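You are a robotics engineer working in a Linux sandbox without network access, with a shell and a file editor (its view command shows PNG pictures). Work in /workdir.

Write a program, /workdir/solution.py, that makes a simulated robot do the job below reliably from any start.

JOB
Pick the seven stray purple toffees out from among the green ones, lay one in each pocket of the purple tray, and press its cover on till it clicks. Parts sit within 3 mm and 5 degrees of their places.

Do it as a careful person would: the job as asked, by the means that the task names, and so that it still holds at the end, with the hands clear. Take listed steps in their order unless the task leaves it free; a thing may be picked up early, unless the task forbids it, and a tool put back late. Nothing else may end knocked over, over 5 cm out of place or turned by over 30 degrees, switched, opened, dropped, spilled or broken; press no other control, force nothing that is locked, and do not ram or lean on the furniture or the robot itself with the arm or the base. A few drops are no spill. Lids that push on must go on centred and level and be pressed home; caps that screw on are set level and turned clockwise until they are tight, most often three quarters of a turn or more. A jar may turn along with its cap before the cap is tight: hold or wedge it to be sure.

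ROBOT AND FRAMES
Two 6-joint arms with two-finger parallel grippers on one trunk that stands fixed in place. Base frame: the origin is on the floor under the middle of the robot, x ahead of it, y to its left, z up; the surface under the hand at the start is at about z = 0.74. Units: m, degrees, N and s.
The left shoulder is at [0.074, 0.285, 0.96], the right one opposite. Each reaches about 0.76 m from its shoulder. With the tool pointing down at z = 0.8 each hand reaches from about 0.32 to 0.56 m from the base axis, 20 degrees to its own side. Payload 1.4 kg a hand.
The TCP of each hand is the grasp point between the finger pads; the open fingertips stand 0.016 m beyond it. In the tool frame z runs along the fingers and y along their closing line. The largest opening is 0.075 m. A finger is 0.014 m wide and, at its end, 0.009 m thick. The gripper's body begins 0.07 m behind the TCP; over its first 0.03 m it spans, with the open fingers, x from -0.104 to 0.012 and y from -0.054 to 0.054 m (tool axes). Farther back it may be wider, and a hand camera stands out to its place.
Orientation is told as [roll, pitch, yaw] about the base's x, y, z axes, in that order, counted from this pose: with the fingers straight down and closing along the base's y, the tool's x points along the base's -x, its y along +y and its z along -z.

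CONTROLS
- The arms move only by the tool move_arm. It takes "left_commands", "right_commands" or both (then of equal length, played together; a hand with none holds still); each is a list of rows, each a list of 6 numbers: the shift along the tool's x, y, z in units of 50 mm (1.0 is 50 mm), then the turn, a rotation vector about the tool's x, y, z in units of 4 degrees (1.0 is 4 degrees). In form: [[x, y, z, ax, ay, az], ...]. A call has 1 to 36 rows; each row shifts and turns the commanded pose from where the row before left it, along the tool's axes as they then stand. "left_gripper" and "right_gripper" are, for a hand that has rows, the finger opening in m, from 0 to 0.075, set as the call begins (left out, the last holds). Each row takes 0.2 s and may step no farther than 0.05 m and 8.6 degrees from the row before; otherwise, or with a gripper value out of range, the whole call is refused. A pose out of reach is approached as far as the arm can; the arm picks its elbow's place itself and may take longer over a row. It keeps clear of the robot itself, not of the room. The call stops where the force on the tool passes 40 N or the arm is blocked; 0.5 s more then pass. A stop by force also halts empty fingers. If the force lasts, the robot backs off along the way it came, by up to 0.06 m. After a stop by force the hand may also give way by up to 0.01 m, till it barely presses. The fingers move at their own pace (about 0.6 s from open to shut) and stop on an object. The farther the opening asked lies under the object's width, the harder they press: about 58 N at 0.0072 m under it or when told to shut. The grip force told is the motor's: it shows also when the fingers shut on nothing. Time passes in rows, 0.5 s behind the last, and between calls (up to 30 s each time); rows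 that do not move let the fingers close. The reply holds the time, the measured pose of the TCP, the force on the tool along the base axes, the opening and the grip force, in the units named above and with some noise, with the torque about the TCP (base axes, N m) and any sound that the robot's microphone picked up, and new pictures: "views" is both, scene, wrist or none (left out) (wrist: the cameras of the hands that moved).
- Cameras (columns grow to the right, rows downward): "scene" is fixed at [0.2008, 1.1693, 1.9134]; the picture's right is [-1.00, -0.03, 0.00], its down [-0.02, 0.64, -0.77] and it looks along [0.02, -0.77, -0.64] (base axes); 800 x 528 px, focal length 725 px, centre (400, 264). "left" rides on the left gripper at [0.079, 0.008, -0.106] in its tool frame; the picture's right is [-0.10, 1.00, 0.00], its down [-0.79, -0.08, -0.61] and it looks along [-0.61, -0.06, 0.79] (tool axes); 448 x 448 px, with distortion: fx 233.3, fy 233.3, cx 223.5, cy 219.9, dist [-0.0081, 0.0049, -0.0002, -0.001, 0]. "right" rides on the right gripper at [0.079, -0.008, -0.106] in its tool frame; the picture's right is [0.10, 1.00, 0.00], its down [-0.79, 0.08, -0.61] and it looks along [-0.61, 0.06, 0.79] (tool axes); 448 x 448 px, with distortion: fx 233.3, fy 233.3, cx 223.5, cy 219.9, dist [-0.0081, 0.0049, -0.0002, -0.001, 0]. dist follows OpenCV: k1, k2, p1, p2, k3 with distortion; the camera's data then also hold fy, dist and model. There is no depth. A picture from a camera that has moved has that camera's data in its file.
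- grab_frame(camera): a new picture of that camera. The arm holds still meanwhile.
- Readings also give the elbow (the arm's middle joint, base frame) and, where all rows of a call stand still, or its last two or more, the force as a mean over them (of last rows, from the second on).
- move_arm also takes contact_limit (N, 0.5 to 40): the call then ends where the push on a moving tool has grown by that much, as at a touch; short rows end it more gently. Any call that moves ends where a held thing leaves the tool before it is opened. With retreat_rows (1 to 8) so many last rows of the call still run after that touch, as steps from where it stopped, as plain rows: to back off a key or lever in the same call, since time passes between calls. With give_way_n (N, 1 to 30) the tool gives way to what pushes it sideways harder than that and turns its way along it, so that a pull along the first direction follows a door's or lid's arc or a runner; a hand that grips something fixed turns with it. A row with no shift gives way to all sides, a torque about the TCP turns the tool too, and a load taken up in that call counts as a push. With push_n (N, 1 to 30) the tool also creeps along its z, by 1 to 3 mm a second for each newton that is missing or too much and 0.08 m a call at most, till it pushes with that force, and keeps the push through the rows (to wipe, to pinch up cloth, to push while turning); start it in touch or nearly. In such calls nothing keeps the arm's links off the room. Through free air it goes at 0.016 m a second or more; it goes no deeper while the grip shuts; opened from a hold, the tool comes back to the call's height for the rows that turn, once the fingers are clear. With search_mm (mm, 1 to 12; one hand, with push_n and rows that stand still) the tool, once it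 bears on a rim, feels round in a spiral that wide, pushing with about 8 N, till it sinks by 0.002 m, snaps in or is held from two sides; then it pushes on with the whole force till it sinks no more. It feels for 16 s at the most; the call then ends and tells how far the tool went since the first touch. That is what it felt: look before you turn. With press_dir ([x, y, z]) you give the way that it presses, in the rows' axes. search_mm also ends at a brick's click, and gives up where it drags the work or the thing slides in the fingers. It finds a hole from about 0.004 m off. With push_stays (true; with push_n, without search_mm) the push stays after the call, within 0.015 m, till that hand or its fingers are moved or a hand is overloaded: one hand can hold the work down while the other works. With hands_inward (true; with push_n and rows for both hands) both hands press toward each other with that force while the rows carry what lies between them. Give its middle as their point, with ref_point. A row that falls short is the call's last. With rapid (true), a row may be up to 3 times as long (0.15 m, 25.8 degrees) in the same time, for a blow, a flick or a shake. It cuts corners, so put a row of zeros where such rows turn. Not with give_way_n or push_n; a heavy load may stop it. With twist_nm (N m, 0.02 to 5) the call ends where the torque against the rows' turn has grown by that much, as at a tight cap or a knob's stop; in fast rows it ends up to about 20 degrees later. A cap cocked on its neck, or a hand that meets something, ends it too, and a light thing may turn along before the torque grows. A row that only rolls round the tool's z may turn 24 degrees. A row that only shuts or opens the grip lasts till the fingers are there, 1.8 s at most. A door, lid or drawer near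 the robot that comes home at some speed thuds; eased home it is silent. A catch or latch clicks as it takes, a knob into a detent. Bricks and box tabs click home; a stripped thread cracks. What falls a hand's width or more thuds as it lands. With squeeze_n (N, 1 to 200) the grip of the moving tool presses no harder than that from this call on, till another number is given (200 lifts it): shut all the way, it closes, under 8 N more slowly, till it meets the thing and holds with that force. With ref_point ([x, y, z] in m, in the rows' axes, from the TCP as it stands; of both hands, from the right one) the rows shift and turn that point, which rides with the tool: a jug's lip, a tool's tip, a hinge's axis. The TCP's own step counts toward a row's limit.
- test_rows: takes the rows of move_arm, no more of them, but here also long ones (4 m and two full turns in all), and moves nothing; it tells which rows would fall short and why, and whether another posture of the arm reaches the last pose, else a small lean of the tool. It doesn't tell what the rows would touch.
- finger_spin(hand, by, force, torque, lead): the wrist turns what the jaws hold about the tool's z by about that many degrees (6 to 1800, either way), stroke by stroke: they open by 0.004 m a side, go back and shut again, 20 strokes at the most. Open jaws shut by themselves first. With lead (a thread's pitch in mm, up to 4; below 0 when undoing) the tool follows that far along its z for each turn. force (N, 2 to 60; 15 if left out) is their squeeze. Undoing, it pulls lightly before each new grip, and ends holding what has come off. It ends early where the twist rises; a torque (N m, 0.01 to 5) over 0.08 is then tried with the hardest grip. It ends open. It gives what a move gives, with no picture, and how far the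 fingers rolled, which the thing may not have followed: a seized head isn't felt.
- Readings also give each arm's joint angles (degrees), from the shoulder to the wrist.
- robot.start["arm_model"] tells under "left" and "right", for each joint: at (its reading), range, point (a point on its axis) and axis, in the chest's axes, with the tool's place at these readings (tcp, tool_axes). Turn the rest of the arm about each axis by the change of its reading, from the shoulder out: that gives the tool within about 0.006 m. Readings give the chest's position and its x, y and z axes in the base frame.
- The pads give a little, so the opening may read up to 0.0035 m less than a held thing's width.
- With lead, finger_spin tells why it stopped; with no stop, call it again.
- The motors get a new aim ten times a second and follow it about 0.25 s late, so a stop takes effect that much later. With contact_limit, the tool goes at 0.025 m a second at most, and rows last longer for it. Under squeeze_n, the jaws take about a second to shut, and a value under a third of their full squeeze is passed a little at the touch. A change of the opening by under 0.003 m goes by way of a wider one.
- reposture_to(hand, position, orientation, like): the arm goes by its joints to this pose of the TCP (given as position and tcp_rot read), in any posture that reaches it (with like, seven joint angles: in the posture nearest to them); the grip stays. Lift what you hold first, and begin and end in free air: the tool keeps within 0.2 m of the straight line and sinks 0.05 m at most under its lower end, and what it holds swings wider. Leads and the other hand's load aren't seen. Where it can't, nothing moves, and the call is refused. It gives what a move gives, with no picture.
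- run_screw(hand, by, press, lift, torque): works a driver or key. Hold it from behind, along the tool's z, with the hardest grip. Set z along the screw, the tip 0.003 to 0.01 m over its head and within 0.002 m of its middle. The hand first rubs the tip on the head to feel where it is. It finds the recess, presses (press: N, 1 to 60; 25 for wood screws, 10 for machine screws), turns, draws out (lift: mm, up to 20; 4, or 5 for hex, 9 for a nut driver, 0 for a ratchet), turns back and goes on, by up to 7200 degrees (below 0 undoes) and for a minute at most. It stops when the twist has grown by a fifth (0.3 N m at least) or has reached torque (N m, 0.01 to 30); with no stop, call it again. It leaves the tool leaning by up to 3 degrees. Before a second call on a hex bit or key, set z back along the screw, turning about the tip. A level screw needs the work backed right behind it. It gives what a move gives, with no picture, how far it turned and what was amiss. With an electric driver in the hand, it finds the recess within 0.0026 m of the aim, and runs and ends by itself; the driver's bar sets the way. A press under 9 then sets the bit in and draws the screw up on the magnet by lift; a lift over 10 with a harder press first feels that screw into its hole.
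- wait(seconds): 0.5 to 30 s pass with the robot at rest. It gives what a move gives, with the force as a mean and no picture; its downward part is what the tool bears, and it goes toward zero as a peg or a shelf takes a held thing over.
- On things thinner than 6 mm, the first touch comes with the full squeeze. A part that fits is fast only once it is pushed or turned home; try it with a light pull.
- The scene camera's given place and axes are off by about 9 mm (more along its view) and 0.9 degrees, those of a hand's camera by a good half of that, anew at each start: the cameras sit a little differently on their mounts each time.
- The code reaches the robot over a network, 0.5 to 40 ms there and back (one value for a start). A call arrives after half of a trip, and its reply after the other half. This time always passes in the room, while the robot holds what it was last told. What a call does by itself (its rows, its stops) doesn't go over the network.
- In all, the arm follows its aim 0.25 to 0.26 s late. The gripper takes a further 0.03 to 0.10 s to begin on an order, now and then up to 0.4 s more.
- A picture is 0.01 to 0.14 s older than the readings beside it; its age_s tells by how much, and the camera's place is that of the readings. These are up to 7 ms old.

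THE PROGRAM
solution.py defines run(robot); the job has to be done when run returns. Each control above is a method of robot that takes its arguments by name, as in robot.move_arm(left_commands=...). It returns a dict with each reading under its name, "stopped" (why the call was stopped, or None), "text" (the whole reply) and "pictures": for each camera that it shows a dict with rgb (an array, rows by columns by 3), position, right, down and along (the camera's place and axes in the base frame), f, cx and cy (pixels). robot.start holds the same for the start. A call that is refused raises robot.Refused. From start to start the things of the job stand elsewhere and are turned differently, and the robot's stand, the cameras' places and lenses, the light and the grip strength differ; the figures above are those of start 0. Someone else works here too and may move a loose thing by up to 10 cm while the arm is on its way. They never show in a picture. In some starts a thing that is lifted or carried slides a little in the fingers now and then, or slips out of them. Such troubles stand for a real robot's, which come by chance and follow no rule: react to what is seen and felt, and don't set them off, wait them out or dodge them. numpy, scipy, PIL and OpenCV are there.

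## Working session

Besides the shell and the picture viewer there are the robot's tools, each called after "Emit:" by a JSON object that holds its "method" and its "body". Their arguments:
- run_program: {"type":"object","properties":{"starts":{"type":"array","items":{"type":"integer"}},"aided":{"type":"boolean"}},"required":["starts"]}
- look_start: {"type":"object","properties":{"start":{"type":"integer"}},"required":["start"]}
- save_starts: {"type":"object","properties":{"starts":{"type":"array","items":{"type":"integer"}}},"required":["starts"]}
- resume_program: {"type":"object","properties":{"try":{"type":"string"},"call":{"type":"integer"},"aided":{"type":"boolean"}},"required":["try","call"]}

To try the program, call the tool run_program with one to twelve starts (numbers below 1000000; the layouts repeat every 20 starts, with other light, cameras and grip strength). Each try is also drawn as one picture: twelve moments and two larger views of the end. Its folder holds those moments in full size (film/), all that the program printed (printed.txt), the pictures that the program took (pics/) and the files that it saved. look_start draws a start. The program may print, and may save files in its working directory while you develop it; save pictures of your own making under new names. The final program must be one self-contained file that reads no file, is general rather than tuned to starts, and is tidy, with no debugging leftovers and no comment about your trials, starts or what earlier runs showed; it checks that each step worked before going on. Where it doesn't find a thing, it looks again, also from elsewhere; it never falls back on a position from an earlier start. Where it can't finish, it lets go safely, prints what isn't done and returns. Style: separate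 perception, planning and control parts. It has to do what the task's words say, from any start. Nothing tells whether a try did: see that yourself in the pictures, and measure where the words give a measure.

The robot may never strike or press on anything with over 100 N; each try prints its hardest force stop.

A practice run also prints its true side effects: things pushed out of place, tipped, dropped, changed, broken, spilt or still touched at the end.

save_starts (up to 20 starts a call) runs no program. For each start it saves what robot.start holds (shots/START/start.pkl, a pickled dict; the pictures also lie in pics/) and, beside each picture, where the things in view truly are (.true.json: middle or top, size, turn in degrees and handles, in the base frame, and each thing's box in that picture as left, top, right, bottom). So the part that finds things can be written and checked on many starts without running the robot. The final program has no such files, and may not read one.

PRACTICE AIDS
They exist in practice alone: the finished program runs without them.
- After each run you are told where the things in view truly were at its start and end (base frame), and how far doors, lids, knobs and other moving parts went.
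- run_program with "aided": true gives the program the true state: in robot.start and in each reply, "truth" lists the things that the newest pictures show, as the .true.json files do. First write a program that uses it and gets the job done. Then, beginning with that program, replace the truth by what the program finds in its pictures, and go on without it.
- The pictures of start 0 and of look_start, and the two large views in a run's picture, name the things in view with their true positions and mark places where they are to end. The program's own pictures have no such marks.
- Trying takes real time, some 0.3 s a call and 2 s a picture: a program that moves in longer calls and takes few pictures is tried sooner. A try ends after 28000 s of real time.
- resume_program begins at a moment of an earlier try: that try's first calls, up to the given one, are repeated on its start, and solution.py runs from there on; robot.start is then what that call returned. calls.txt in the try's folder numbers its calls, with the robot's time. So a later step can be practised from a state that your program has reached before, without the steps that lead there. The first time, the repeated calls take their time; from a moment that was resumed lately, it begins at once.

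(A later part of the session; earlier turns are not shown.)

```bash
cd /workdir; ls; wc -l dev/p1.py dev/p2.py dev/p3.py solution.py; cat dev/mk.sh; cat dev/ends.py
```

```text
__pycache__
dev
pics
runs
shots
solution.py
start0
tmp
   825 dev/p1.py
   534 dev/p2.py
   682 dev/p3.py
  2074 solution.py
  4115 total
#!/bin/bash
cd /workdir; cat dev/p1.py dev/p2.py ${1:-dev/p3.py} dev/harness.py > solution.py; cp solution.py dev/sol.py; python3 -m py_compile solution.py
import sys,numpy as np
P=np.array([(44.2*(i-1.5),-36.1) for i in range(4)]+[(44.2*(i-1),36.1) for i in range(3)])
for line in sys.stdin:
    if not line.strip(): continue
    s,rest=line.split(':'); v=np.array(rest.replace(';',' ').split(),float).reshape(-1,3); t,f=v[0],v[1:8]
    best=None
    for dy in (0,):
        a=np.radians(t[2]+dy); R=np.array([[np.cos(a),np.sin(a)],[-np.sin(a),np.cos(a)]]); q=(f[:,:2]-t[:2])@R.T
        d=q[:,None]-P[None]; k=np.linalg.norm(d,axis=2).argmin(1); o=d[np.arange(7),k]
    turn=(f[:,2]-t[2]+90)%180-90
    print(s,'ok' if len(set(k))==7 else 'DOUBLE','max',np.linalg.norm(o,axis=1).max().round(1),'turn',np.abs(turn).max(),' '.join(f"{k[i]}:({o[i,0]:.1f},{o[i,1]:.1f})" for i in np.argsort(k)))
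```

```bash
cd /workdir; ls runs | tail -15; ls runs/028_start43; cat runs/028_start43/printed.txt | tail -30
```

```text
027_start19
027_start7
027_start9
028_start40
028_start41
028_start43
028_start45
028_start47
028_start48
028_start49
028_start51
028_start53
028_start54
028_start56
028_start59
calls.txt
film
film.png
log.pkl
map01.png
map02.png
map03.png
map04.png
map05.png
map06.png
map07.png
map08.png
map09.png
map10.png
map11.png
map12.png
map13.png
map14.png
map15.png
map16.png
pics
printed.txt
solution.py
trace.txt
Done.
```

```bash
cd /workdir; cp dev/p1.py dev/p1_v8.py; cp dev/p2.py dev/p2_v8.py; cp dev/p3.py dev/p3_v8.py
python3 dev/ends.py <<'EOF'
40: 284 -286 -79; 311 -235 101; 235 -227 101; 326 -323 -78; 262 -359 102; 318 -280 -79; 252 -315 102; 243 -270 -79
41: 273 -244 -88; 235 -223 94; 240 -311 92; 238 -267 -90; 308 -243 92; 306 -198 -88; 234 -179 -89; 310 -287 92
45: 270 -289 -80; 306 -283 99; 239 -318 103; 247 -361 -79; 296 -240 100; 230 -274 -79; 222 -230 99; 312 -326 99
47: 335 -530 -64; 292 -526 118; 274 -486 116; 388 -553 -63; 333 -607 117; 313 -566 -63; 368 -513 116; 348 -473 116
48: 278 -297 -80; 313 -291 98; 253 -369 100; 238 -281 101; 306 -247 99; 230 -236 99; 246 -325 100; 321 -333 100
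49: 263 -234 -93; 302 -193 86; 299 -235 89; 226 -253 88; 298 -279 87; 232 -165 -93; 224 -298 86; 228 -209 86
51: 276 -496 -90; 240 -561 90; 240 -429 91; 311 -541 87; 312 -452 91; 311 -497 -91; 240 -517 90; 240 -474 90
53: 285 -282 -78; 310 -229 102; 235 -224 102; 329 -319 -78; 254 -313 102; 245 -269 -78; 320 -276 -79; 265 -355 102
54: 284 -288 -79; 242 -273 99; 236 -231 101; 327 -326 -79; 311 -240 101; 260 -361 -79; 319 -283 -79; 252 -316 100
56: 254 -269 -88; 292 -311 92; 288 -224 92; 216 -248 94; 291 -268 90; 214 -205 -86; 218 -292 93; 221 -337 -89
59: 284 -282 -104; 310 -334 76; 243 -296 77; 255 -252 -102; 320 -292 76; 233 -337 -102; 267 -210 -105; 328 -249 76
EOF
cat runs/028_start43/trace.txt | cut -c1-200 | tail -60
```

```text
40 ok max 1.9 turn 1.0 0:(-1.0,-0.7) 1:(-1.4,-1.1) 2:(0.3,-0.8) 3:(1.2,0.6) 4:(-0.7,0.1) 5:(0.6,-1.6) 6:(0.1,-1.9)
41 ok max 1.6 turn 2.0 0:(-0.0,-0.6) 1:(-0.2,-1.1) 2:(-0.3,0.3) 3:(-0.5,0.8) 4:(-0.6,-1.5) 5:(0.2,-1.1) 6:(0.1,-0.6)
45 ok max 2.0 turn 3.0 0:(-0.1,-0.9) 1:(0.4,-0.7) 2:(1.1,0.5) 3:(0.6,0.9) 4:(0.5,-2.0) 5:(0.3,0.4) 6:(-0.5,-1.2)
47 ok max 2.1 turn 2.0 0:(0.0,0.6) 1:(-0.3,-0.8) 2:(0.6,0.5) 3:(2.0,0.5) 4:(-1.3,0.6) 5:(-0.8,1.0) 6:(-0.3,1.5)
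48 ok max 2.2 turn 2.0 0:(-2.1,-0.6) 1:(-0.6,-0.5) 2:(-0.1,-0.3) 3:(0.3,-1.0) 4:(-0.2,0.2) 5:(0.2,-0.6) 6:(-1.3,-0.0)
49 ok max 1.8 turn 2.0 0:(-1.0,1.5) 1:(-1.0,-0.2) 2:(-1.2,0.1) 3:(-0.3,0.5) 4:(1.2,0.7) 5:(-0.9,-0.1) 6:(-1.1,1.2)
51 ok max 1.5 turn 3.0 0:(-0.7,0.1) 1:(0.1,0.1) 2:(-1.1,0.1) 3:(-1.3,0.1) 4:(0.2,-0.1) 5:(1.0,-1.1) 6:(0.8,-1.1)
53 ok max 2.5 turn 1.0 0:(-0.8,-0.7) 1:(1.1,-0.3) 2:(1.8,-0.7) 3:(0.9,1.4) 4:(-2.4,-0.6) 5:(1.4,-0.6) 6:(1.1,-0.8)
54 ok max 2.4 turn 2.0 0:(1.2,-0.1) 1:(-0.6,-2.3) 2:(-0.7,-0.7) 3:(0.8,-1.4) 4:(2.2,-0.4) 5:(1.8,-0.8) 6:(1.3,-1.1)
56 ok max 1.9 turn 2.0 0:(0.9,-1.6) 1:(-0.2,-1.1) 2:(-0.4,-0.7) 3:(0.5,0.7) 4:(0.4,-0.6) 5:(0.3,0.9) 6:(-0.9,0.4)
59 ok max 2.3 turn 2.0 0:(0.6,2.2) 1:(0.0,0.7) 2:(1.4,-0.3) 3:(-0.6,-0.1) 4:(1.5,-1.4) 5:(1.0,1.2) 6:(-0.0,1.7)
   # cover held 0.59 [-0.05 -0.06 -0.1  -0.03 -0.1   0.02] 0.61
490 638.2 persist>press_cover_on>swing r [0.2704, -0.3397, 0.8535] [1.3, 0.2, -1.5] F[1.3, 0.7, -1.2] w0.0154 g35.5  
   # cover held 0.33 [-1.08 -1.34  0.51  0.14  1.31 -0.06] 0.64
   # level match_tray 1 [ 268.76 -345.14  740.  ] -91.88 137 370 [-1.51 -4.5  -1.41] True
492 640.7 persist>press_cover_on>go r [0.2666, -0.3446, 0.8198] [2.6, -1.1, -1.6] F[-0.6, 1.5, -0.5] w0.0154 g36.0  
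   # cover held 0.53 [ 0.33  1.93  1.14 -0.3  -0.42  0.06] 0.63
   # level match_tray 1 [ 269.8 -344.5  740. ] -91.95 101 370 [-1.74 -4.7  -1.  ] True
   # steer [  2.46   0.01 -11.17   0.28  -0.16   0.03]
494 643.2 persist>press_cover_on>steer>nudge r [0.2689, -0.3446, 0.808] [2.9, -1.3, -1.6] F[0.2, 0.5, -0.8] w0.0154 g35.8  
   # cover held 0.5 [ 0.94 -0.06 -0.51 -0.31 -1.27  0.09] 0.66
   # level match_tray 1 [ 269.5  -344.33  740.  ] -91.85 124 370 [-1.75 -4.74 -1.13] True
   # steer [ 0.06  0.25  1.29 -1.27  0.44  0.  ]
496 645.0 persist>press_cover_on>steer>nudge r [0.2689, -0.3444, 0.8081] [2.3, -1.1, -1.6] F[-0.8, -0.2, -2.0] w0.0154 g36.2  
   # cover held 0.61 [-0.14 -0.16  0.26 -0.43  0.12 -0.44] 0.54
   # level match_tray 1 [ 269.76 -344.14  740.  ] -91.6 126 370 [-1.68 -4.73 -1.13] True
   # steer [ 0.32  0.24  1.19 -0.75  0.24  0.32]
   # cover held 0.61 [-0.14 -0.16  0.26 -0.43  0.12 -0.44] 0.54
   # level match_tray 1 [ 269.77 -344.09  740.  ] -91.6 126 370 [-1.65 -4.73 -1.13] True
   # steer [ 0.32  0.29 -3.81 -0.78  0.24  0.31]
498 646.6 persist>press_cover_on>steer>nudge r [0.2691, -0.3438, 0.8061] [1.6, -0.8, -1.3] F[-1.3, -0.5, -1.3] w0.0154 g36.0  
   # cover held 0.6 [ 0.9  -0.13 -2.3   0.15 -1.18  0.09] 0.63
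   # level match_tray 1 [ 269.63 -344.06  740.  ] -91.62 122 370 [-1.57 -4.7  -1.17] True
   # steer [-0.01 -0.28 -1.77 -0.17 -0.1   0.07]
   # cover held 0.6 [ 0.9  -0.13 -2.3   0.15 -1.18  0.09] 0.63
   # level match_tray 1 [ 269.63 -344.03  740.  ] -91.62 122 370 [-1.55 -4.69 -1.17] True
   # steer [-0.01 -0.25 -1.77 -0.19 -0.1   0.07]
500 649.0 persist>press_cover_on>nudge r [0.2701, -0.3442, 0.7961] [1.6, -0.9, -1.4] F[-0.7, 0.1, -0.5] w0.0154 g36.6  
   # cover held 0.61 [-0.13 -0.24  0.28 -0.55  0.15 -0.54] 0.54
   # level match_tray 1 [ 269.6  -344.17  740.  ] -91.64 116 370 [-1.62 -4.73 -0.6 ] True
   # off [-0.1  -0.8   3.18  0.33 -0.8   3.12 -0.11 -1.32  3.56  0.33 -1.32  3.5 ]
502 650.5 persist>press_cover_on>nudge r [0.2703, -0.3442, 0.7935] [1.6, -1.0, -1.4] F[-1.1, 0.0, 3.0] w0.0154 g36.0  
   # cover held 0.6 [-0.09 -0.21  0.21 -0.45  0.1  -0.4 ] 0.56
   # level match_tray 1 [ 269.55 -343.95  740.  ] -91.65 124 370 [-1.71 -4.52 -0.52] True
   # off [-0.35 -0.98  0.58  0.06 -0.98  0.86 -0.35 -1.47  0.78  0.06 -1.47  1.06]
504 652.0 persist>press_cover_on>nudge r [0.2706, -0.3443, 0.7932] [1.7, -1.0, -1.4] F[0.1, -0.4, 6.4] w0.0154 g36.2  
   # cover held 0.61 [-0.07 -0.14  0.21 -0.44  0.07 -0.37] 0.55
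   # level match_tray 1 [ 269.44 -344.07  740.  ] -91.67 121 370 [-1.76 -4.48 -0.49] True
   # off [-0.23 -1.39  0.14  0.1  -1.39  0.56 -0.23 -1.79  0.53  0.1  -1.79  0.95]
505 652.9 persist>press_cover_on>nudge r [0.2706, -0.3443, 0.7918] [1.6, -0.9, -1.4] F[-2.2, -0.9, 9.2] w0.0154 g36.0  [('heard', 'snap')]
506 653.6 persist>press_cover_on>nudge r [0.2706, -0.3443, 0.7918] [1.6, -0.9, -1.4] F[-2.0, -0.9, 10.0] w0.0154 g36.6  
507 654.4 persist>press_cover_on>nudge r [0.2706, -0.3444, 0.7918] [1.6, -0.9, -1.4] F[-2.8, -1.0, 12.9] w0.0154 g36.2  
509 655.8 persist>press_cover_on>rise r [0.2705, -0.3441, 0.7919] [1.6, -0.9, -1.4] F[1.1, -0.5, 0.0] w0.0154 g35.6  
511 657.7 persist>press_cover_on>release>grip r [0.2709, -0.3453, 0.7921] [1.3, -1.0, -1.4] F[1.0, -0.1, 0.5] w0.0212 g0.0  
513 659.7 persist>press_cover_on>release>rise r [0.2688, -0.3452, 0.8544] [1.3, -0.7, -1.5] F[-0.2, 0.1, -2.4] w0.0212 g0.0  
516 662.9 persist>look_at>swing r [0.298, -0.3519, 0.8865] [1.9, 14.6, -11.5] F[-0.5, -0.8, -0.6] w0.0035 g0.0  
   # level match_tray 1 [ 269.62 -348.8   740.  ] -92.44 83 370 [-4.   -5.06 -1.85] True
   # cover [0. 0. 0.] [0. 0.] 0 0.37
518 666.1 persist>search_cover>look_at>swing r [0.4977, -0.3448, 0.8963] [3.9, -4.9, -6.0] F[-1.8, -0.8, -1.4] w0.0035 g0.1  
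   # cover [0. 0. 0.] [0. 0.] 0 0.37
520 669.9 persist>search_cover>look_at>swing r [0.269, -0.3458, 0.8974] [4.2, 5.4, -11.8] F[1.4, 0.4, -0.7] w0.0035 g0.0  
   # cover [0. 0. 0.] [0. 0.] 0 0.37
522 673.1 persist>search_cover>look_at>swing r [0.3977, -0.3479, 0.8977] [4.1, 4.8, -7.4] F[-0.8, 0.9, 0.6] w0.0035 g0.0  
   # cover [0. 0. 0.] [0. 0.] 0 0.37
524 676.5 persist>search_cover>look_at>swing r [0.5004, -0.1833, 0.8969] [4.4, -5.0, 14.7] F[-1.4, 0.2, -0.3] w0.0035 g0.1  
   # cover [0. 0. 0.] [0. 0.] 0 0.37
526 679.6 persist>search_cover>look_at>swing r [0.5576, -0.3427, 0.8893] [4.2, -14.4, -6.0] F[-1.4, 0.1, -0.8] w0.0035 g0.0  
   # cover [0. 0. 0.] [0. 0.] 0 0.37
528 683.9 persist>search_cover>look_at>swing r [0.3532, -0.0962, 0.8942] [4.2, 4.8, 35.3] F[1.7, 0.5, -0.3] w0.0035 g0.0  
529 684.6 persist>search_cover>look_at>swing r [0.3532, -0.0962, 0.8943] [4.2, 4.8, 35.3] F[2.6, 1.2, -0.4] w0.0035 g0.0  
   # cover [0. 0. 0.] [0. 0.] 0 0.37
```

View /workdir/runs/028_start43/film.png

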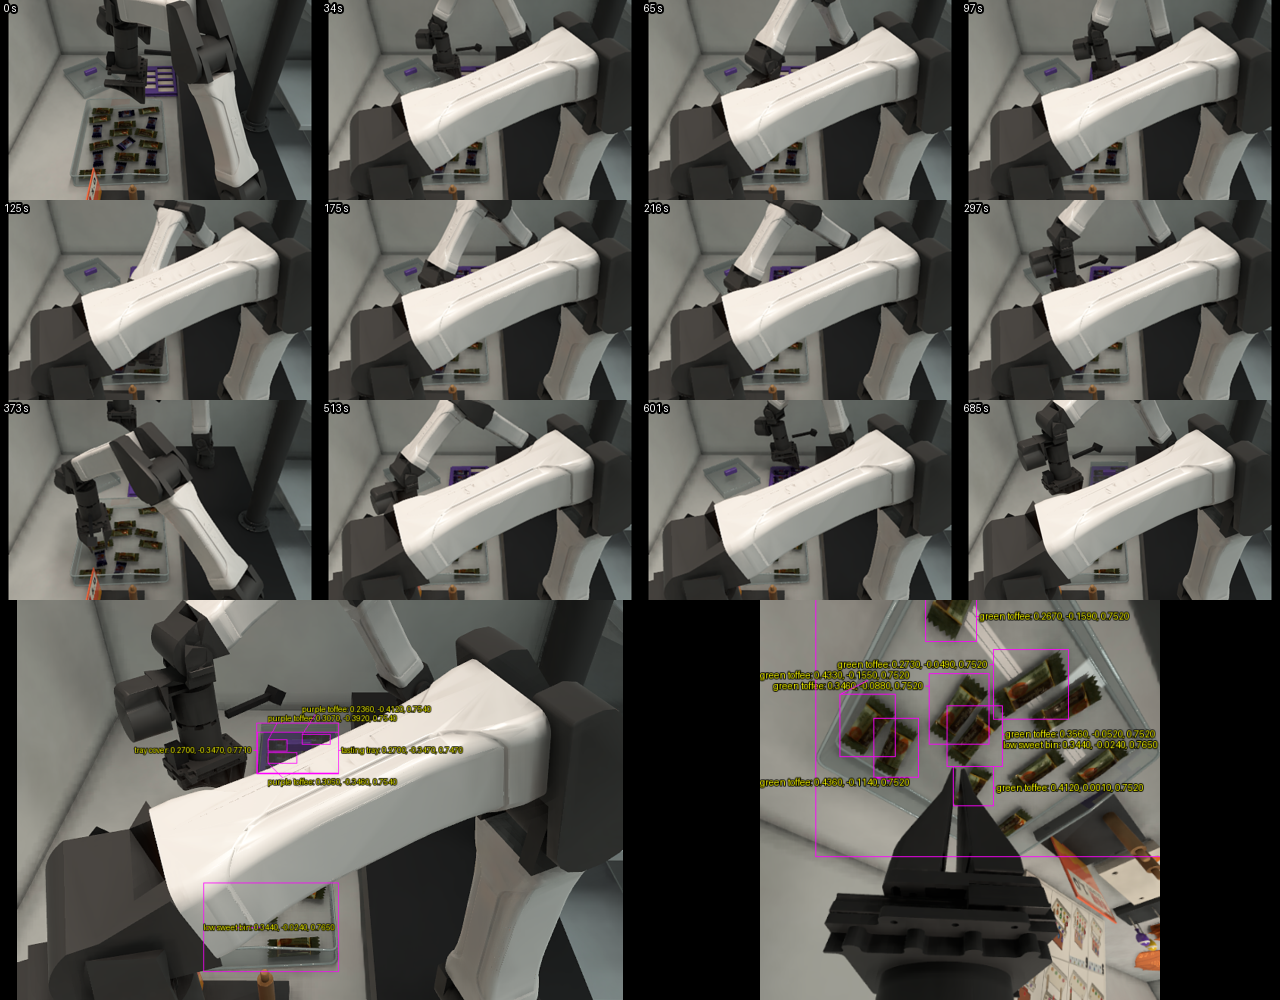

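```bash
cd /workdir; cat dev/p3.py | sed -n 1,350p
```

```text
def within(x, y, z, turn):
    """A test for steer: the tool is no farther off than this along and about its own axes."""
    return lambda off: (np.abs(off[:3, 3]) < (x, y, z)).all() and np.linalg.norm(rotvec(off[:3, :3])) < turn


def check(condition, what):
    if not condition:
        raise Setback(what)


def need(found, what):
    check(found is not None, what)
    return found


class Job:
    """The steps of the job, each checked before the next."""

    LEFT_ENTRY = tool_pose((0.32, 0.15, 0.95), -30 * DEG, 10 * DEG)
    PARKED = {"left": tool_pose((0.28, 0.40, 0.98), 0), "right": tool_pose((0.32, -0.38, 0.95), 0)}
    TRAY_LOOKOUTS = [(0.28, -0.33), (0.3, -0.15), (0.43, -0.33), (0.3, -0.5), (0.43, -0.5)]

    def __init__(self, robot):
        self.left, self.right = Hand(robot, "left"), Hand(robot, "right")
        self.active = self.left
        self.tray = None
        self.empty = set()      # the numbers of the pockets that were seen to be empty
        self.seated = {}        # the poses of the toffees in the pockets, in the tray's frame, by their numbers
        self.wrapper = Wrapper()
        self.bins = {}          # the bin's pose as each hand saw it last
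        self.tray_drawn, self.bin_drawn = 0.0, False
        self.loose = []         # the other purple toffees; their poses, like the next ones, are in the bin's frame
        self.tried = []         # a toffee's pose for each turn that it has had
        self.failed = []        # the poses of the tool in which grips failed

    # The hands

    def work_with(self, hand):
        """Get the other hand out of the way and this one ready."""
        if hand is not self.active:
            if self.active is self.left and self.left.pose()[2, 3] < 0.93:
                self.left.swing(self.LEFT_ENTRY, look=False)
            self.active.swing(self.PARKED[self.active.side], look=False)
            self.active = hand
            if hand is self.left:
                hand.swing(self.LEFT_ENTRY, look=False)
        if not hand.eye.calibrated:
            self.calibrate(hand)
        return hand

    def calibrate(self, hand):
        """Find the fingertips against the bare table until two pictures agree."""
        inwards = 1 if hand is self.right else -1
        mounts = []
        for y, yaw, lean in ((0.2, 0, 20), (0.25, 10, 25), (0.15, 20, 20), (0.3, -15, 15), (0.1, 25, 25), (0.2, 35, 30),
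                             (0.35, 0, 10), (0.3, -30, 20)):
            hand.swing(tool_pose((0.44, -inwards * y, 0.94), inwards * yaw * DEG, lean * DEG), opening=FULL_OPENING)
            mount = find_fingertips(hand.eye.view, hand.eye.mount, hand.read("width"))
            dbg('mount', None if mount is None else mount[:3, 3] / MM)
            if mount is None:
                continue
            for earlier in mounts:
                if np.linalg.norm(gap(earlier, mount)[:3]) < 1.2 * MM:
                    hand.eye.mount, hand.eye.calibrated = moved(earlier, gap(earlier, mount) / 2), True
                    return
            mounts.append(mount)
        raise Setback(f"the {hand.side} fingertips don't show clearly")

    def check_hold(self, hand):
        """Make sure that the load is still there, and note how it sits in the fingers now."""
        check(hand.holds(), "the load slipped out")
        if hand.past_plate(hand.pose()) > -5 * MM:
            load, guess = hand.load, hand.pose() @ inverse(hand.load.tool)
            thing = follow_held_cover(hand.eye, guess) if load.first_print is None else follow_held_toffee(hand.eye, guess, load.first_print)
            load.tool = inverse(need(thing, "the load has shifted")) @ hand.pose()

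    def release(self, hand):
        hand.grip(hand.read("width") + 6.5 * MM, look=False)
        hand.load = None
        hand.rise(LIFT, look=False)

    def set_down(self, hand, tool):
        """Lower the load from above this pose of the tool until it lies, and let go."""
        hand.go(shifted(tool, z=20 * MM), look=False)
        hand.nudge(gap(hand.pose(), shifted(tool, z=-1 * MM)), step=0.008, look=False)
        self.release(hand)

    def recover(self):
        """Put back what is held, and get the hand up out of the way."""
        hand = self.active
        if hand.holds() and hand.load is not None:
            taken_at = hand.as_believed(hand.load.taken_at)
            if apart(hand.pose(), taken_at) > 12 * MM:
                hand.rise(max(taken_at[2, 3] + LIFT - hand.pose()[2, 3], 0), look=False)
                hand.swing(shifted(taken_at, z=COVER_LIFT if hand.load.first_print is None else LIFT), look=False)
            self.set_down(hand, taken_at)
        elif hand.holds():
            self.release(hand)
        hand.load = None
        if hand.pose()[2, 3] < 0.82:
            hand.rise(0.835 - hand.pose()[2, 3], look=False)

    # Looking

    def look_at(self, hand, target, distance, **options):
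        """Take a picture of the target; False if there is no pose for it."""
        tool = viewpoint(self.work_with(hand), np.asarray(target), distance, **options)
        if tool is not None:
            hand.swing(tool, opening=None if hand.load else 4 * MM)
        return tool is not None

    def lookouts(self, near):
        """Spots all over the table, nearest first. They end at the tray, since a wall may stand close to its right."""
        spots = product((0.27, 0.42), self.tray[1, 3] + np.array([0, 0.15, 0.3, 0.45]))
        return sorted(spots, key=lambda spot: np.linalg.norm(spot - near))

    def locate_tray(self):
        for x, y in self.TRAY_LOOKOUTS if self.tray is None else [self.tray[:2, 3]] + self.lookouts(self.tray[:2, 3])[:3]:
            if self.look_at(self.right, (x, y, TABLE_Z), 0.3, leans=(-15, -5, 5, 15, 25)):
                tray = find_tray(self.right.eye, (x, y), 0.2)
                if tray is not None:
                    self.tray = tray
                    return
        raise Setback("the tray is not to be seen")

    def follow_tray(self):
        """Bring the tray's pose up to date by the newest picture, which may be a close one."""
        self.tray = need(follow_tray(self.right.eye, self.tray, close=True), "the tray has moved")

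    def follow_seated(self, number):
        """Bring a seated toffee's pose up to date by the newest picture; False if it doesn't show."""
        toffee = follow_seated_toffee(self.right.eye, self.wrapper, self.tray @ self.seated.get(number, SEATS[number]))
        if toffee is not None:
            self.seated[number] = inverse(self.tray) @ toffee
            dbg('OFFSET', number, self.off_centre(number) / [MM, MM, DEG])
        return toffee is not None

    def judge_pocket(self, number):
        """Note what the newest picture shows in the pocket; False if that is unclear."""
        if is_bare(self.right.eye, self.tray @ SEATS[number]):
            self.empty.add(number)
            self.seated.pop(number, None)
            return True
        self.empty.discard(number)
        return self.follow_seated(number)

    def is_seated(self, toffee):
        return any(apart(self.right.eye.seen_at_height(toffee, other[2, 3]), other) < 12 * MM
                   and abs(wrap(yaw_of(toffee) - yaw_of(other), np.pi)) < 20 * DEG
                   for other in (self.tray @ seated for seated in self.seated.values()))

    def inspect_tray(self):
        """Look into every pocket, from elsewhere too if one is unclear. Returns the toffees that lie loose on the tray."""
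        if self.tray is None:
            self.locate_tray()
        unclear = list(range(len(SEATS)))
        for attempt, leans in enumerate(((-15, -10, -5, 0, 10), (-20, -15, -5, 5), (-5, 5, 15), (10, 20, 0))):
            target = self.tray @ SEATS[unclear[attempt % len(unclear)]] if len(unclear) < len(SEATS) else self.tray
            check(self.look_at(self.right, target[:3, 3], 0.245, leans=leans, rise=0.4), "the tray is out of reach")
            tray = follow_tray(self.right.eye, self.tray)
            if tray is None:
                self.locate_tray()
                continue
            self.tray = tray
            unclear = [number for number in unclear if not self.judge_pocket(number)]
            dbg('POCKETS', sorted(self.empty), sorted(self.seated), unclear)
            if not unclear:
                break
        self.seated = {number: toffee for number, toffee in self.seated.items() if number not in unclear}
        return [toffee for toffee in find_toffees(self.right.eye, self.wrapper, self.tray[:3, 3], 0.13, TABLE_Z + DECK_H + 4 * MM)
                if not self.is_seated(toffee)]

    def pockets(self):
        """The empty pockets as (cost, pose). Those nearest the plate come first, since fewer grips suit them."""
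        poses = sorted((self.tray @ SEATS[number] for number in self.empty), key=lambda pocket: pocket[0, 3])
        return [(80 * (pocket[0, 3] - poses[0][0, 3]), pocket) for pocket in poses]

    def note_toffees(self, found):
        for toffee in found:
            toffee = inverse(self.bins[self.right]) @ toffee
            self.loose = [other for other in self.loose if apart(other, toffee) > 25 * MM] + [toffee]

    def locate_bin(self):
        """Search for the bin, beginning where it was last seen or else beside the tray."""
        likely = self.bins.get(self.right, shifted(self.tray, 0.06, 0.32))[:2, 3]
        for x, y in [likely - (0, 0.04)] + self.lookouts(likely):
            if self.look_at(self.right, (x, y, LYING_Z), 0.3, rise=0.25):
                found = find_bin(self.right.eye, flat_pose(x, y + 0.04, TABLE_Z, -90 * DEG), 0.15, 40 * DEG, three_walls_show)
                if found is not None:
                    self.bins[self.right] = found
                    return
        raise Setback("the bin is not to be seen")

    def bin_for(self, hand):
        return self.bins.get(hand, self.bins[self.right])

    def follow_bin(self, hand, reach=50 * MM):
        """Bring the bin's pose up to date by the hand's newest picture; False if too little of it shows."""
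        found = find_bin(hand.eye, self.bin_for(hand), reach, 8 * DEG)
        if found is not None:
            self.bins[hand] = found
        return found is not None

    def survey(self, on_tray):
        """Look into the bin, then farther round, until as many loose toffees are known as there are pockets to fill."""
        def look_over(centre, reach):
            self.note_toffees(toffee for toffee in find_toffees(self.right.eye, self.wrapper, centre, reach)
                              if beyond(self.tray, TRAY_HALF, toffee[:3, 3]) > 0)

        self.locate_bin()
        self.loose = []
        self.note_toffees(on_tray)
        middle = self.bins[self.right][:3, 3]
        in_bin = [transform(self.bins[self.right], (x, y, 0))[:2] for x, y in ((-0.07, 0), (0.08, 0.04), (0.08, -0.05))]
        between = (middle[:2] + self.tray[:2, 3]) / 2
        look_over(middle, 0.25)
        for x, y in in_bin + self.lookouts(between):
            if len(self.loose) + len(self.seated) >= len(SEATS):
                break
            if self.look_at(self.right, (x, y, LYING_Z), 0.28, rise=0.33):
                look_over(np.array([x, y]), 0.22)
        check(self.loose, "no more purple toffees are to be seen")

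    def examine(self, hand, toffee):
        """A close look at a loose toffee and the room round it."""
        check(self.look_at(hand, (self.bin_for(hand) @ toffee)[:3, 3], 0.2, rise=0.36), "a toffee is out of reach")
        if beyond(np.eye(4), BIN_HALF, toffee[:3, 3]) < 0.06:
            self.follow_bin(hand)
        toffee = self.bin_for(hand) @ toffee
        found = find_toffees(hand.eye, self.wrapper, toffee[:3, 3], 45 * MM, toffee[2, 3])
        check(found, "a toffee is gone")
        toffee = flattened(min(found, key=lambda other: apart(other, toffee)))
        self.wrapper.learn(hand.eye, toffee)
        return Surroundings(hand.eye, self.bin_for(hand), self.tray, toffee[:3, 3], 0.11, toffee)

    def plan(self, hand, toffee, places, most, **options):
        """Examine the toffee and plan its move, shunning the grips that failed; None if it costs too much."""
        seen = self.examine(hand, toffee)
        failed = [seen.bin @ tool for tool in self.failed if apart(tool, toffee) < 40 * MM]
        grips = [grip._replace(cost=grip.cost + 5 * sum(np.linalg.norm(gap(seen.toffee @ grip.entry, tool)[3:]) < 7 * DEG for tool in failed))
                 for grip in ranked_grips(seen.toffee, seen, (5 + 2 * len(failed)) * MM)]
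        move = plan_move(hand, seen.toffee, grips, places, **options)
        dbg('plan', hand.side, len(grips), most, None if move is None else f"cost {move.cost:.1f} grip {move.grip.cost:.1f} w {move.grip.opening} lean {np.arcsin(-move.grip.tool[2, 0]) / DEG:.0f} tilt {rotvec(move.grip.tool[:3, :3].T @ move.grip.entry[:3, :3])[0] / DEG:.0f} wall {seen.from_walls(finger_points(seen.toffee @ move.grip.entry, move.grip.opening)) / MM:.1f} nb {seen.from_toffees(finger_points(seen.toffee @ move.grip.entry, move.grip.opening)) / MM:.1f}")
        return None if move is None or move.cost > most + 4 * len(failed) else move

    # Making room under the plate

    def draw_tray(self, draw):
        hand, hook = self.right, inverse(self.tray) @ draw.tool

        def aim(height):
            self.follow_tray()
            return shifted(self.tray @ hook, z=height)

        hand.swing(shifted(draw.tool, z=50 * MM), opening=2 * MM)
        hand.go(aim(15 * MM), step=0.015)
        check(hand.steer(lambda: aim(0), within(4 * MM, 4 * MM, 1.5 * MM, 3 * DEG)), "the fingers don't get into a pocket")
        hand.draw(draw.shift, HOOK_SLACK)
        hand.rise(LIFT, look=False)
        self.tray = shifted(self.tray, *draw.shift)

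    def draw_tray_out(self):
        """While empty pockets lie so near the plate that the camera can't see into them, draw the tray forward."""
        for _ in range(3):
            before, pockets = self.tray, [pocket for _, pocket in self.pockets()]
            room = pockets[0][0, 3] - PLATE_X if pockets else np.inf
            wanted = max(min(70 * MM - room, LONGEST_TRAY_DRAW - self.tray_drawn), 46 * MM - room)
            draw = room < 57 * MM and wanted > 6 * MM and plan_tray_draw(self.right, before, pockets, self.locate_cover(), wanted)
            dbg('tray draw', room / MM, draw and draw.shift / MM)
            if not draw:
                return
            self.draw_tray(draw)
            self.inspect_tray()
            self.tray_drawn += apart(before, self.tray)

    def draw_bin_out(self):
        """If toffees lie so near the plate that no hand can grip them, draw the bin forward."""
        toffees = [self.bins[self.right] @ toffee for toffee in self.loose if beyond(np.eye(4), BIN_HALF, toffee[:3, 3]) < 0]
        hidden = [toffee[0, 3] for toffee in toffees if toffee[0, 3] < PLATE_X + 65 * MM
                  and not any(can_grip(hand, shifted(toffee, x=-4 * MM)) for hand in (self.right, self.left))]
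        if self.bin_drawn or not hidden:
            return
        cover, wanted = self.locate_cover(), min(PLATE_X + 70 * MM - min(hidden), LONGEST_BIN_DRAW)
        for hand in (self.right, self.left):
            if plan_bin_draw(hand, self.bin_for(hand), cover, wanted) is not None:
                self.look_into_bin(hand)
                draw = need(plan_bin_draw(hand, self.bins[hand], cover, wanted), "the bin has moved")
                dbg('bin draw', hand.side, draw.shift / MM)
                hand.swing(shifted(draw.tool, z=50 * MM), opening=2 * MM, look=False)
                hand.go(shifted(draw.tool, z=10 * MM), step=0.01, look=False)
                hand.nudge(gap(hand.pose(), draw.tool), step=0.005, look=False)
                self.bin_drawn = True
                hand.draw(draw.shift, HOOK_SLACK)
                hand.rise(50 * MM, look=False)
                self.bins = {hand: shifted(seen, *draw.shift) for hand, seen in self.bins.items()}
                return

    def look_into_bin(self, hand):
        """What the hand sees in the whole bin."""
        middle = transform(self.bin_for(hand), (0.02, 0, LYING_Z - TABLE_Z))
        check(self.look_at(hand, middle, 0.27, rise=0.42) and self.follow_bin(hand, 90 * MM), "the bin has moved")
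        return Surroundings(hand.eye, self.bins[hand], self.tray, middle, 0.17)

    # Toffees

    def pick(self, hand, move):
        """Take the toffee and lift it."""
        def aim(tool, height):
            nonlocal toffee
            toffee = flattened(need(follow_toffee(hand.eye, self.wrapper, toffee), "a toffee is gone"))
            return shifted(toffee @ tool, z=height)

        def reach_down(tool):
            if not hand.steer(lambda: aim(tool, 0), within(4 * MM, 2 * slack, 2 * MM, 4 * DEG), tries=3):
                check(gap(toffee @ tool, hand.pose())[2] < 3.5 * MM, "the fingers met something")

        toffee, grip = move.thing, move.grip
        self.failed.append(inverse(self.bin_for(hand)) @ toffee @ grip.entry)
        slack = (grip.opening - 2 * TOFFEE_HALF[0]) / 4
        lined_up = within(3 * MM, min(slack, 1.8 * MM), 3 * MM, 2.5 * DEG)
        hand.swing(shifted(toffee @ grip.entry, z=LIFT), opening=grip.opening)
        hand.go(aim(grip.entry, 25 * MM), step=0.015)
        check(hand.steer(lambda: aim(grip.entry, 19 * MM), lined_up), "the hand won't settle")
        hand.steer(lambda: aim(grip.entry, 9 * MM), lined_up, tries=3)
        reach_down(grip.entry)
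        if grip.entry is not grip.tool:
            halfway = moved(grip.entry, gap(grip.entry, grip.tool) / 2)
            hand.steer(lambda: aim(halfway, 0), lined_up, tries=2)
            hand.grip(34.5 * MM, rest=1, look=False)
            hand.nudge(gap(hand.pose(), toffee @ grip.tool), step=0.004)
            reach_down(grip.tool)
        hand.grip(0, rest=6, squeeze_n=20)
        check(hand.holds() and abs(hand.read("width") - 2 * TOFFEE_HALF[0]) < 3.5 * MM, "the grip missed")
        toffee = need(follow_toffee(hand.eye, self.wrapper, toffee), "the grip missed")
        hand.load = Load(inverse(toffee) @ hand.pose(), hand.reading(), wrapper_print(hand.eye, toffee))
        self.wrapper.learn(hand.eye, toffee)
        dbg('grip', hand.load.tool[:3, 3] / MM, 'planned', grip.tool[:3, 3] / MM)
        hand.rise(LIFT + 4 * MM)
        self.check_hold(hand)
        toffee = measure_held_toffee(hand.eye, hand.pose() @ inverse(hand.load.tool))
        hand.load.tool, hand.load.first_print = inverse(toffee) @ hand.pose(), wrapper_print(hand.eye, toffee)

    def note_success(self):
        """The last grip has got its toffee to where it was to go."""
        spot = self.failed.pop()
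        self.tried = [other for other in self.tried if apart(other, spot) > 40 * MM]

    def aim_at_tray(self, place, height):
```

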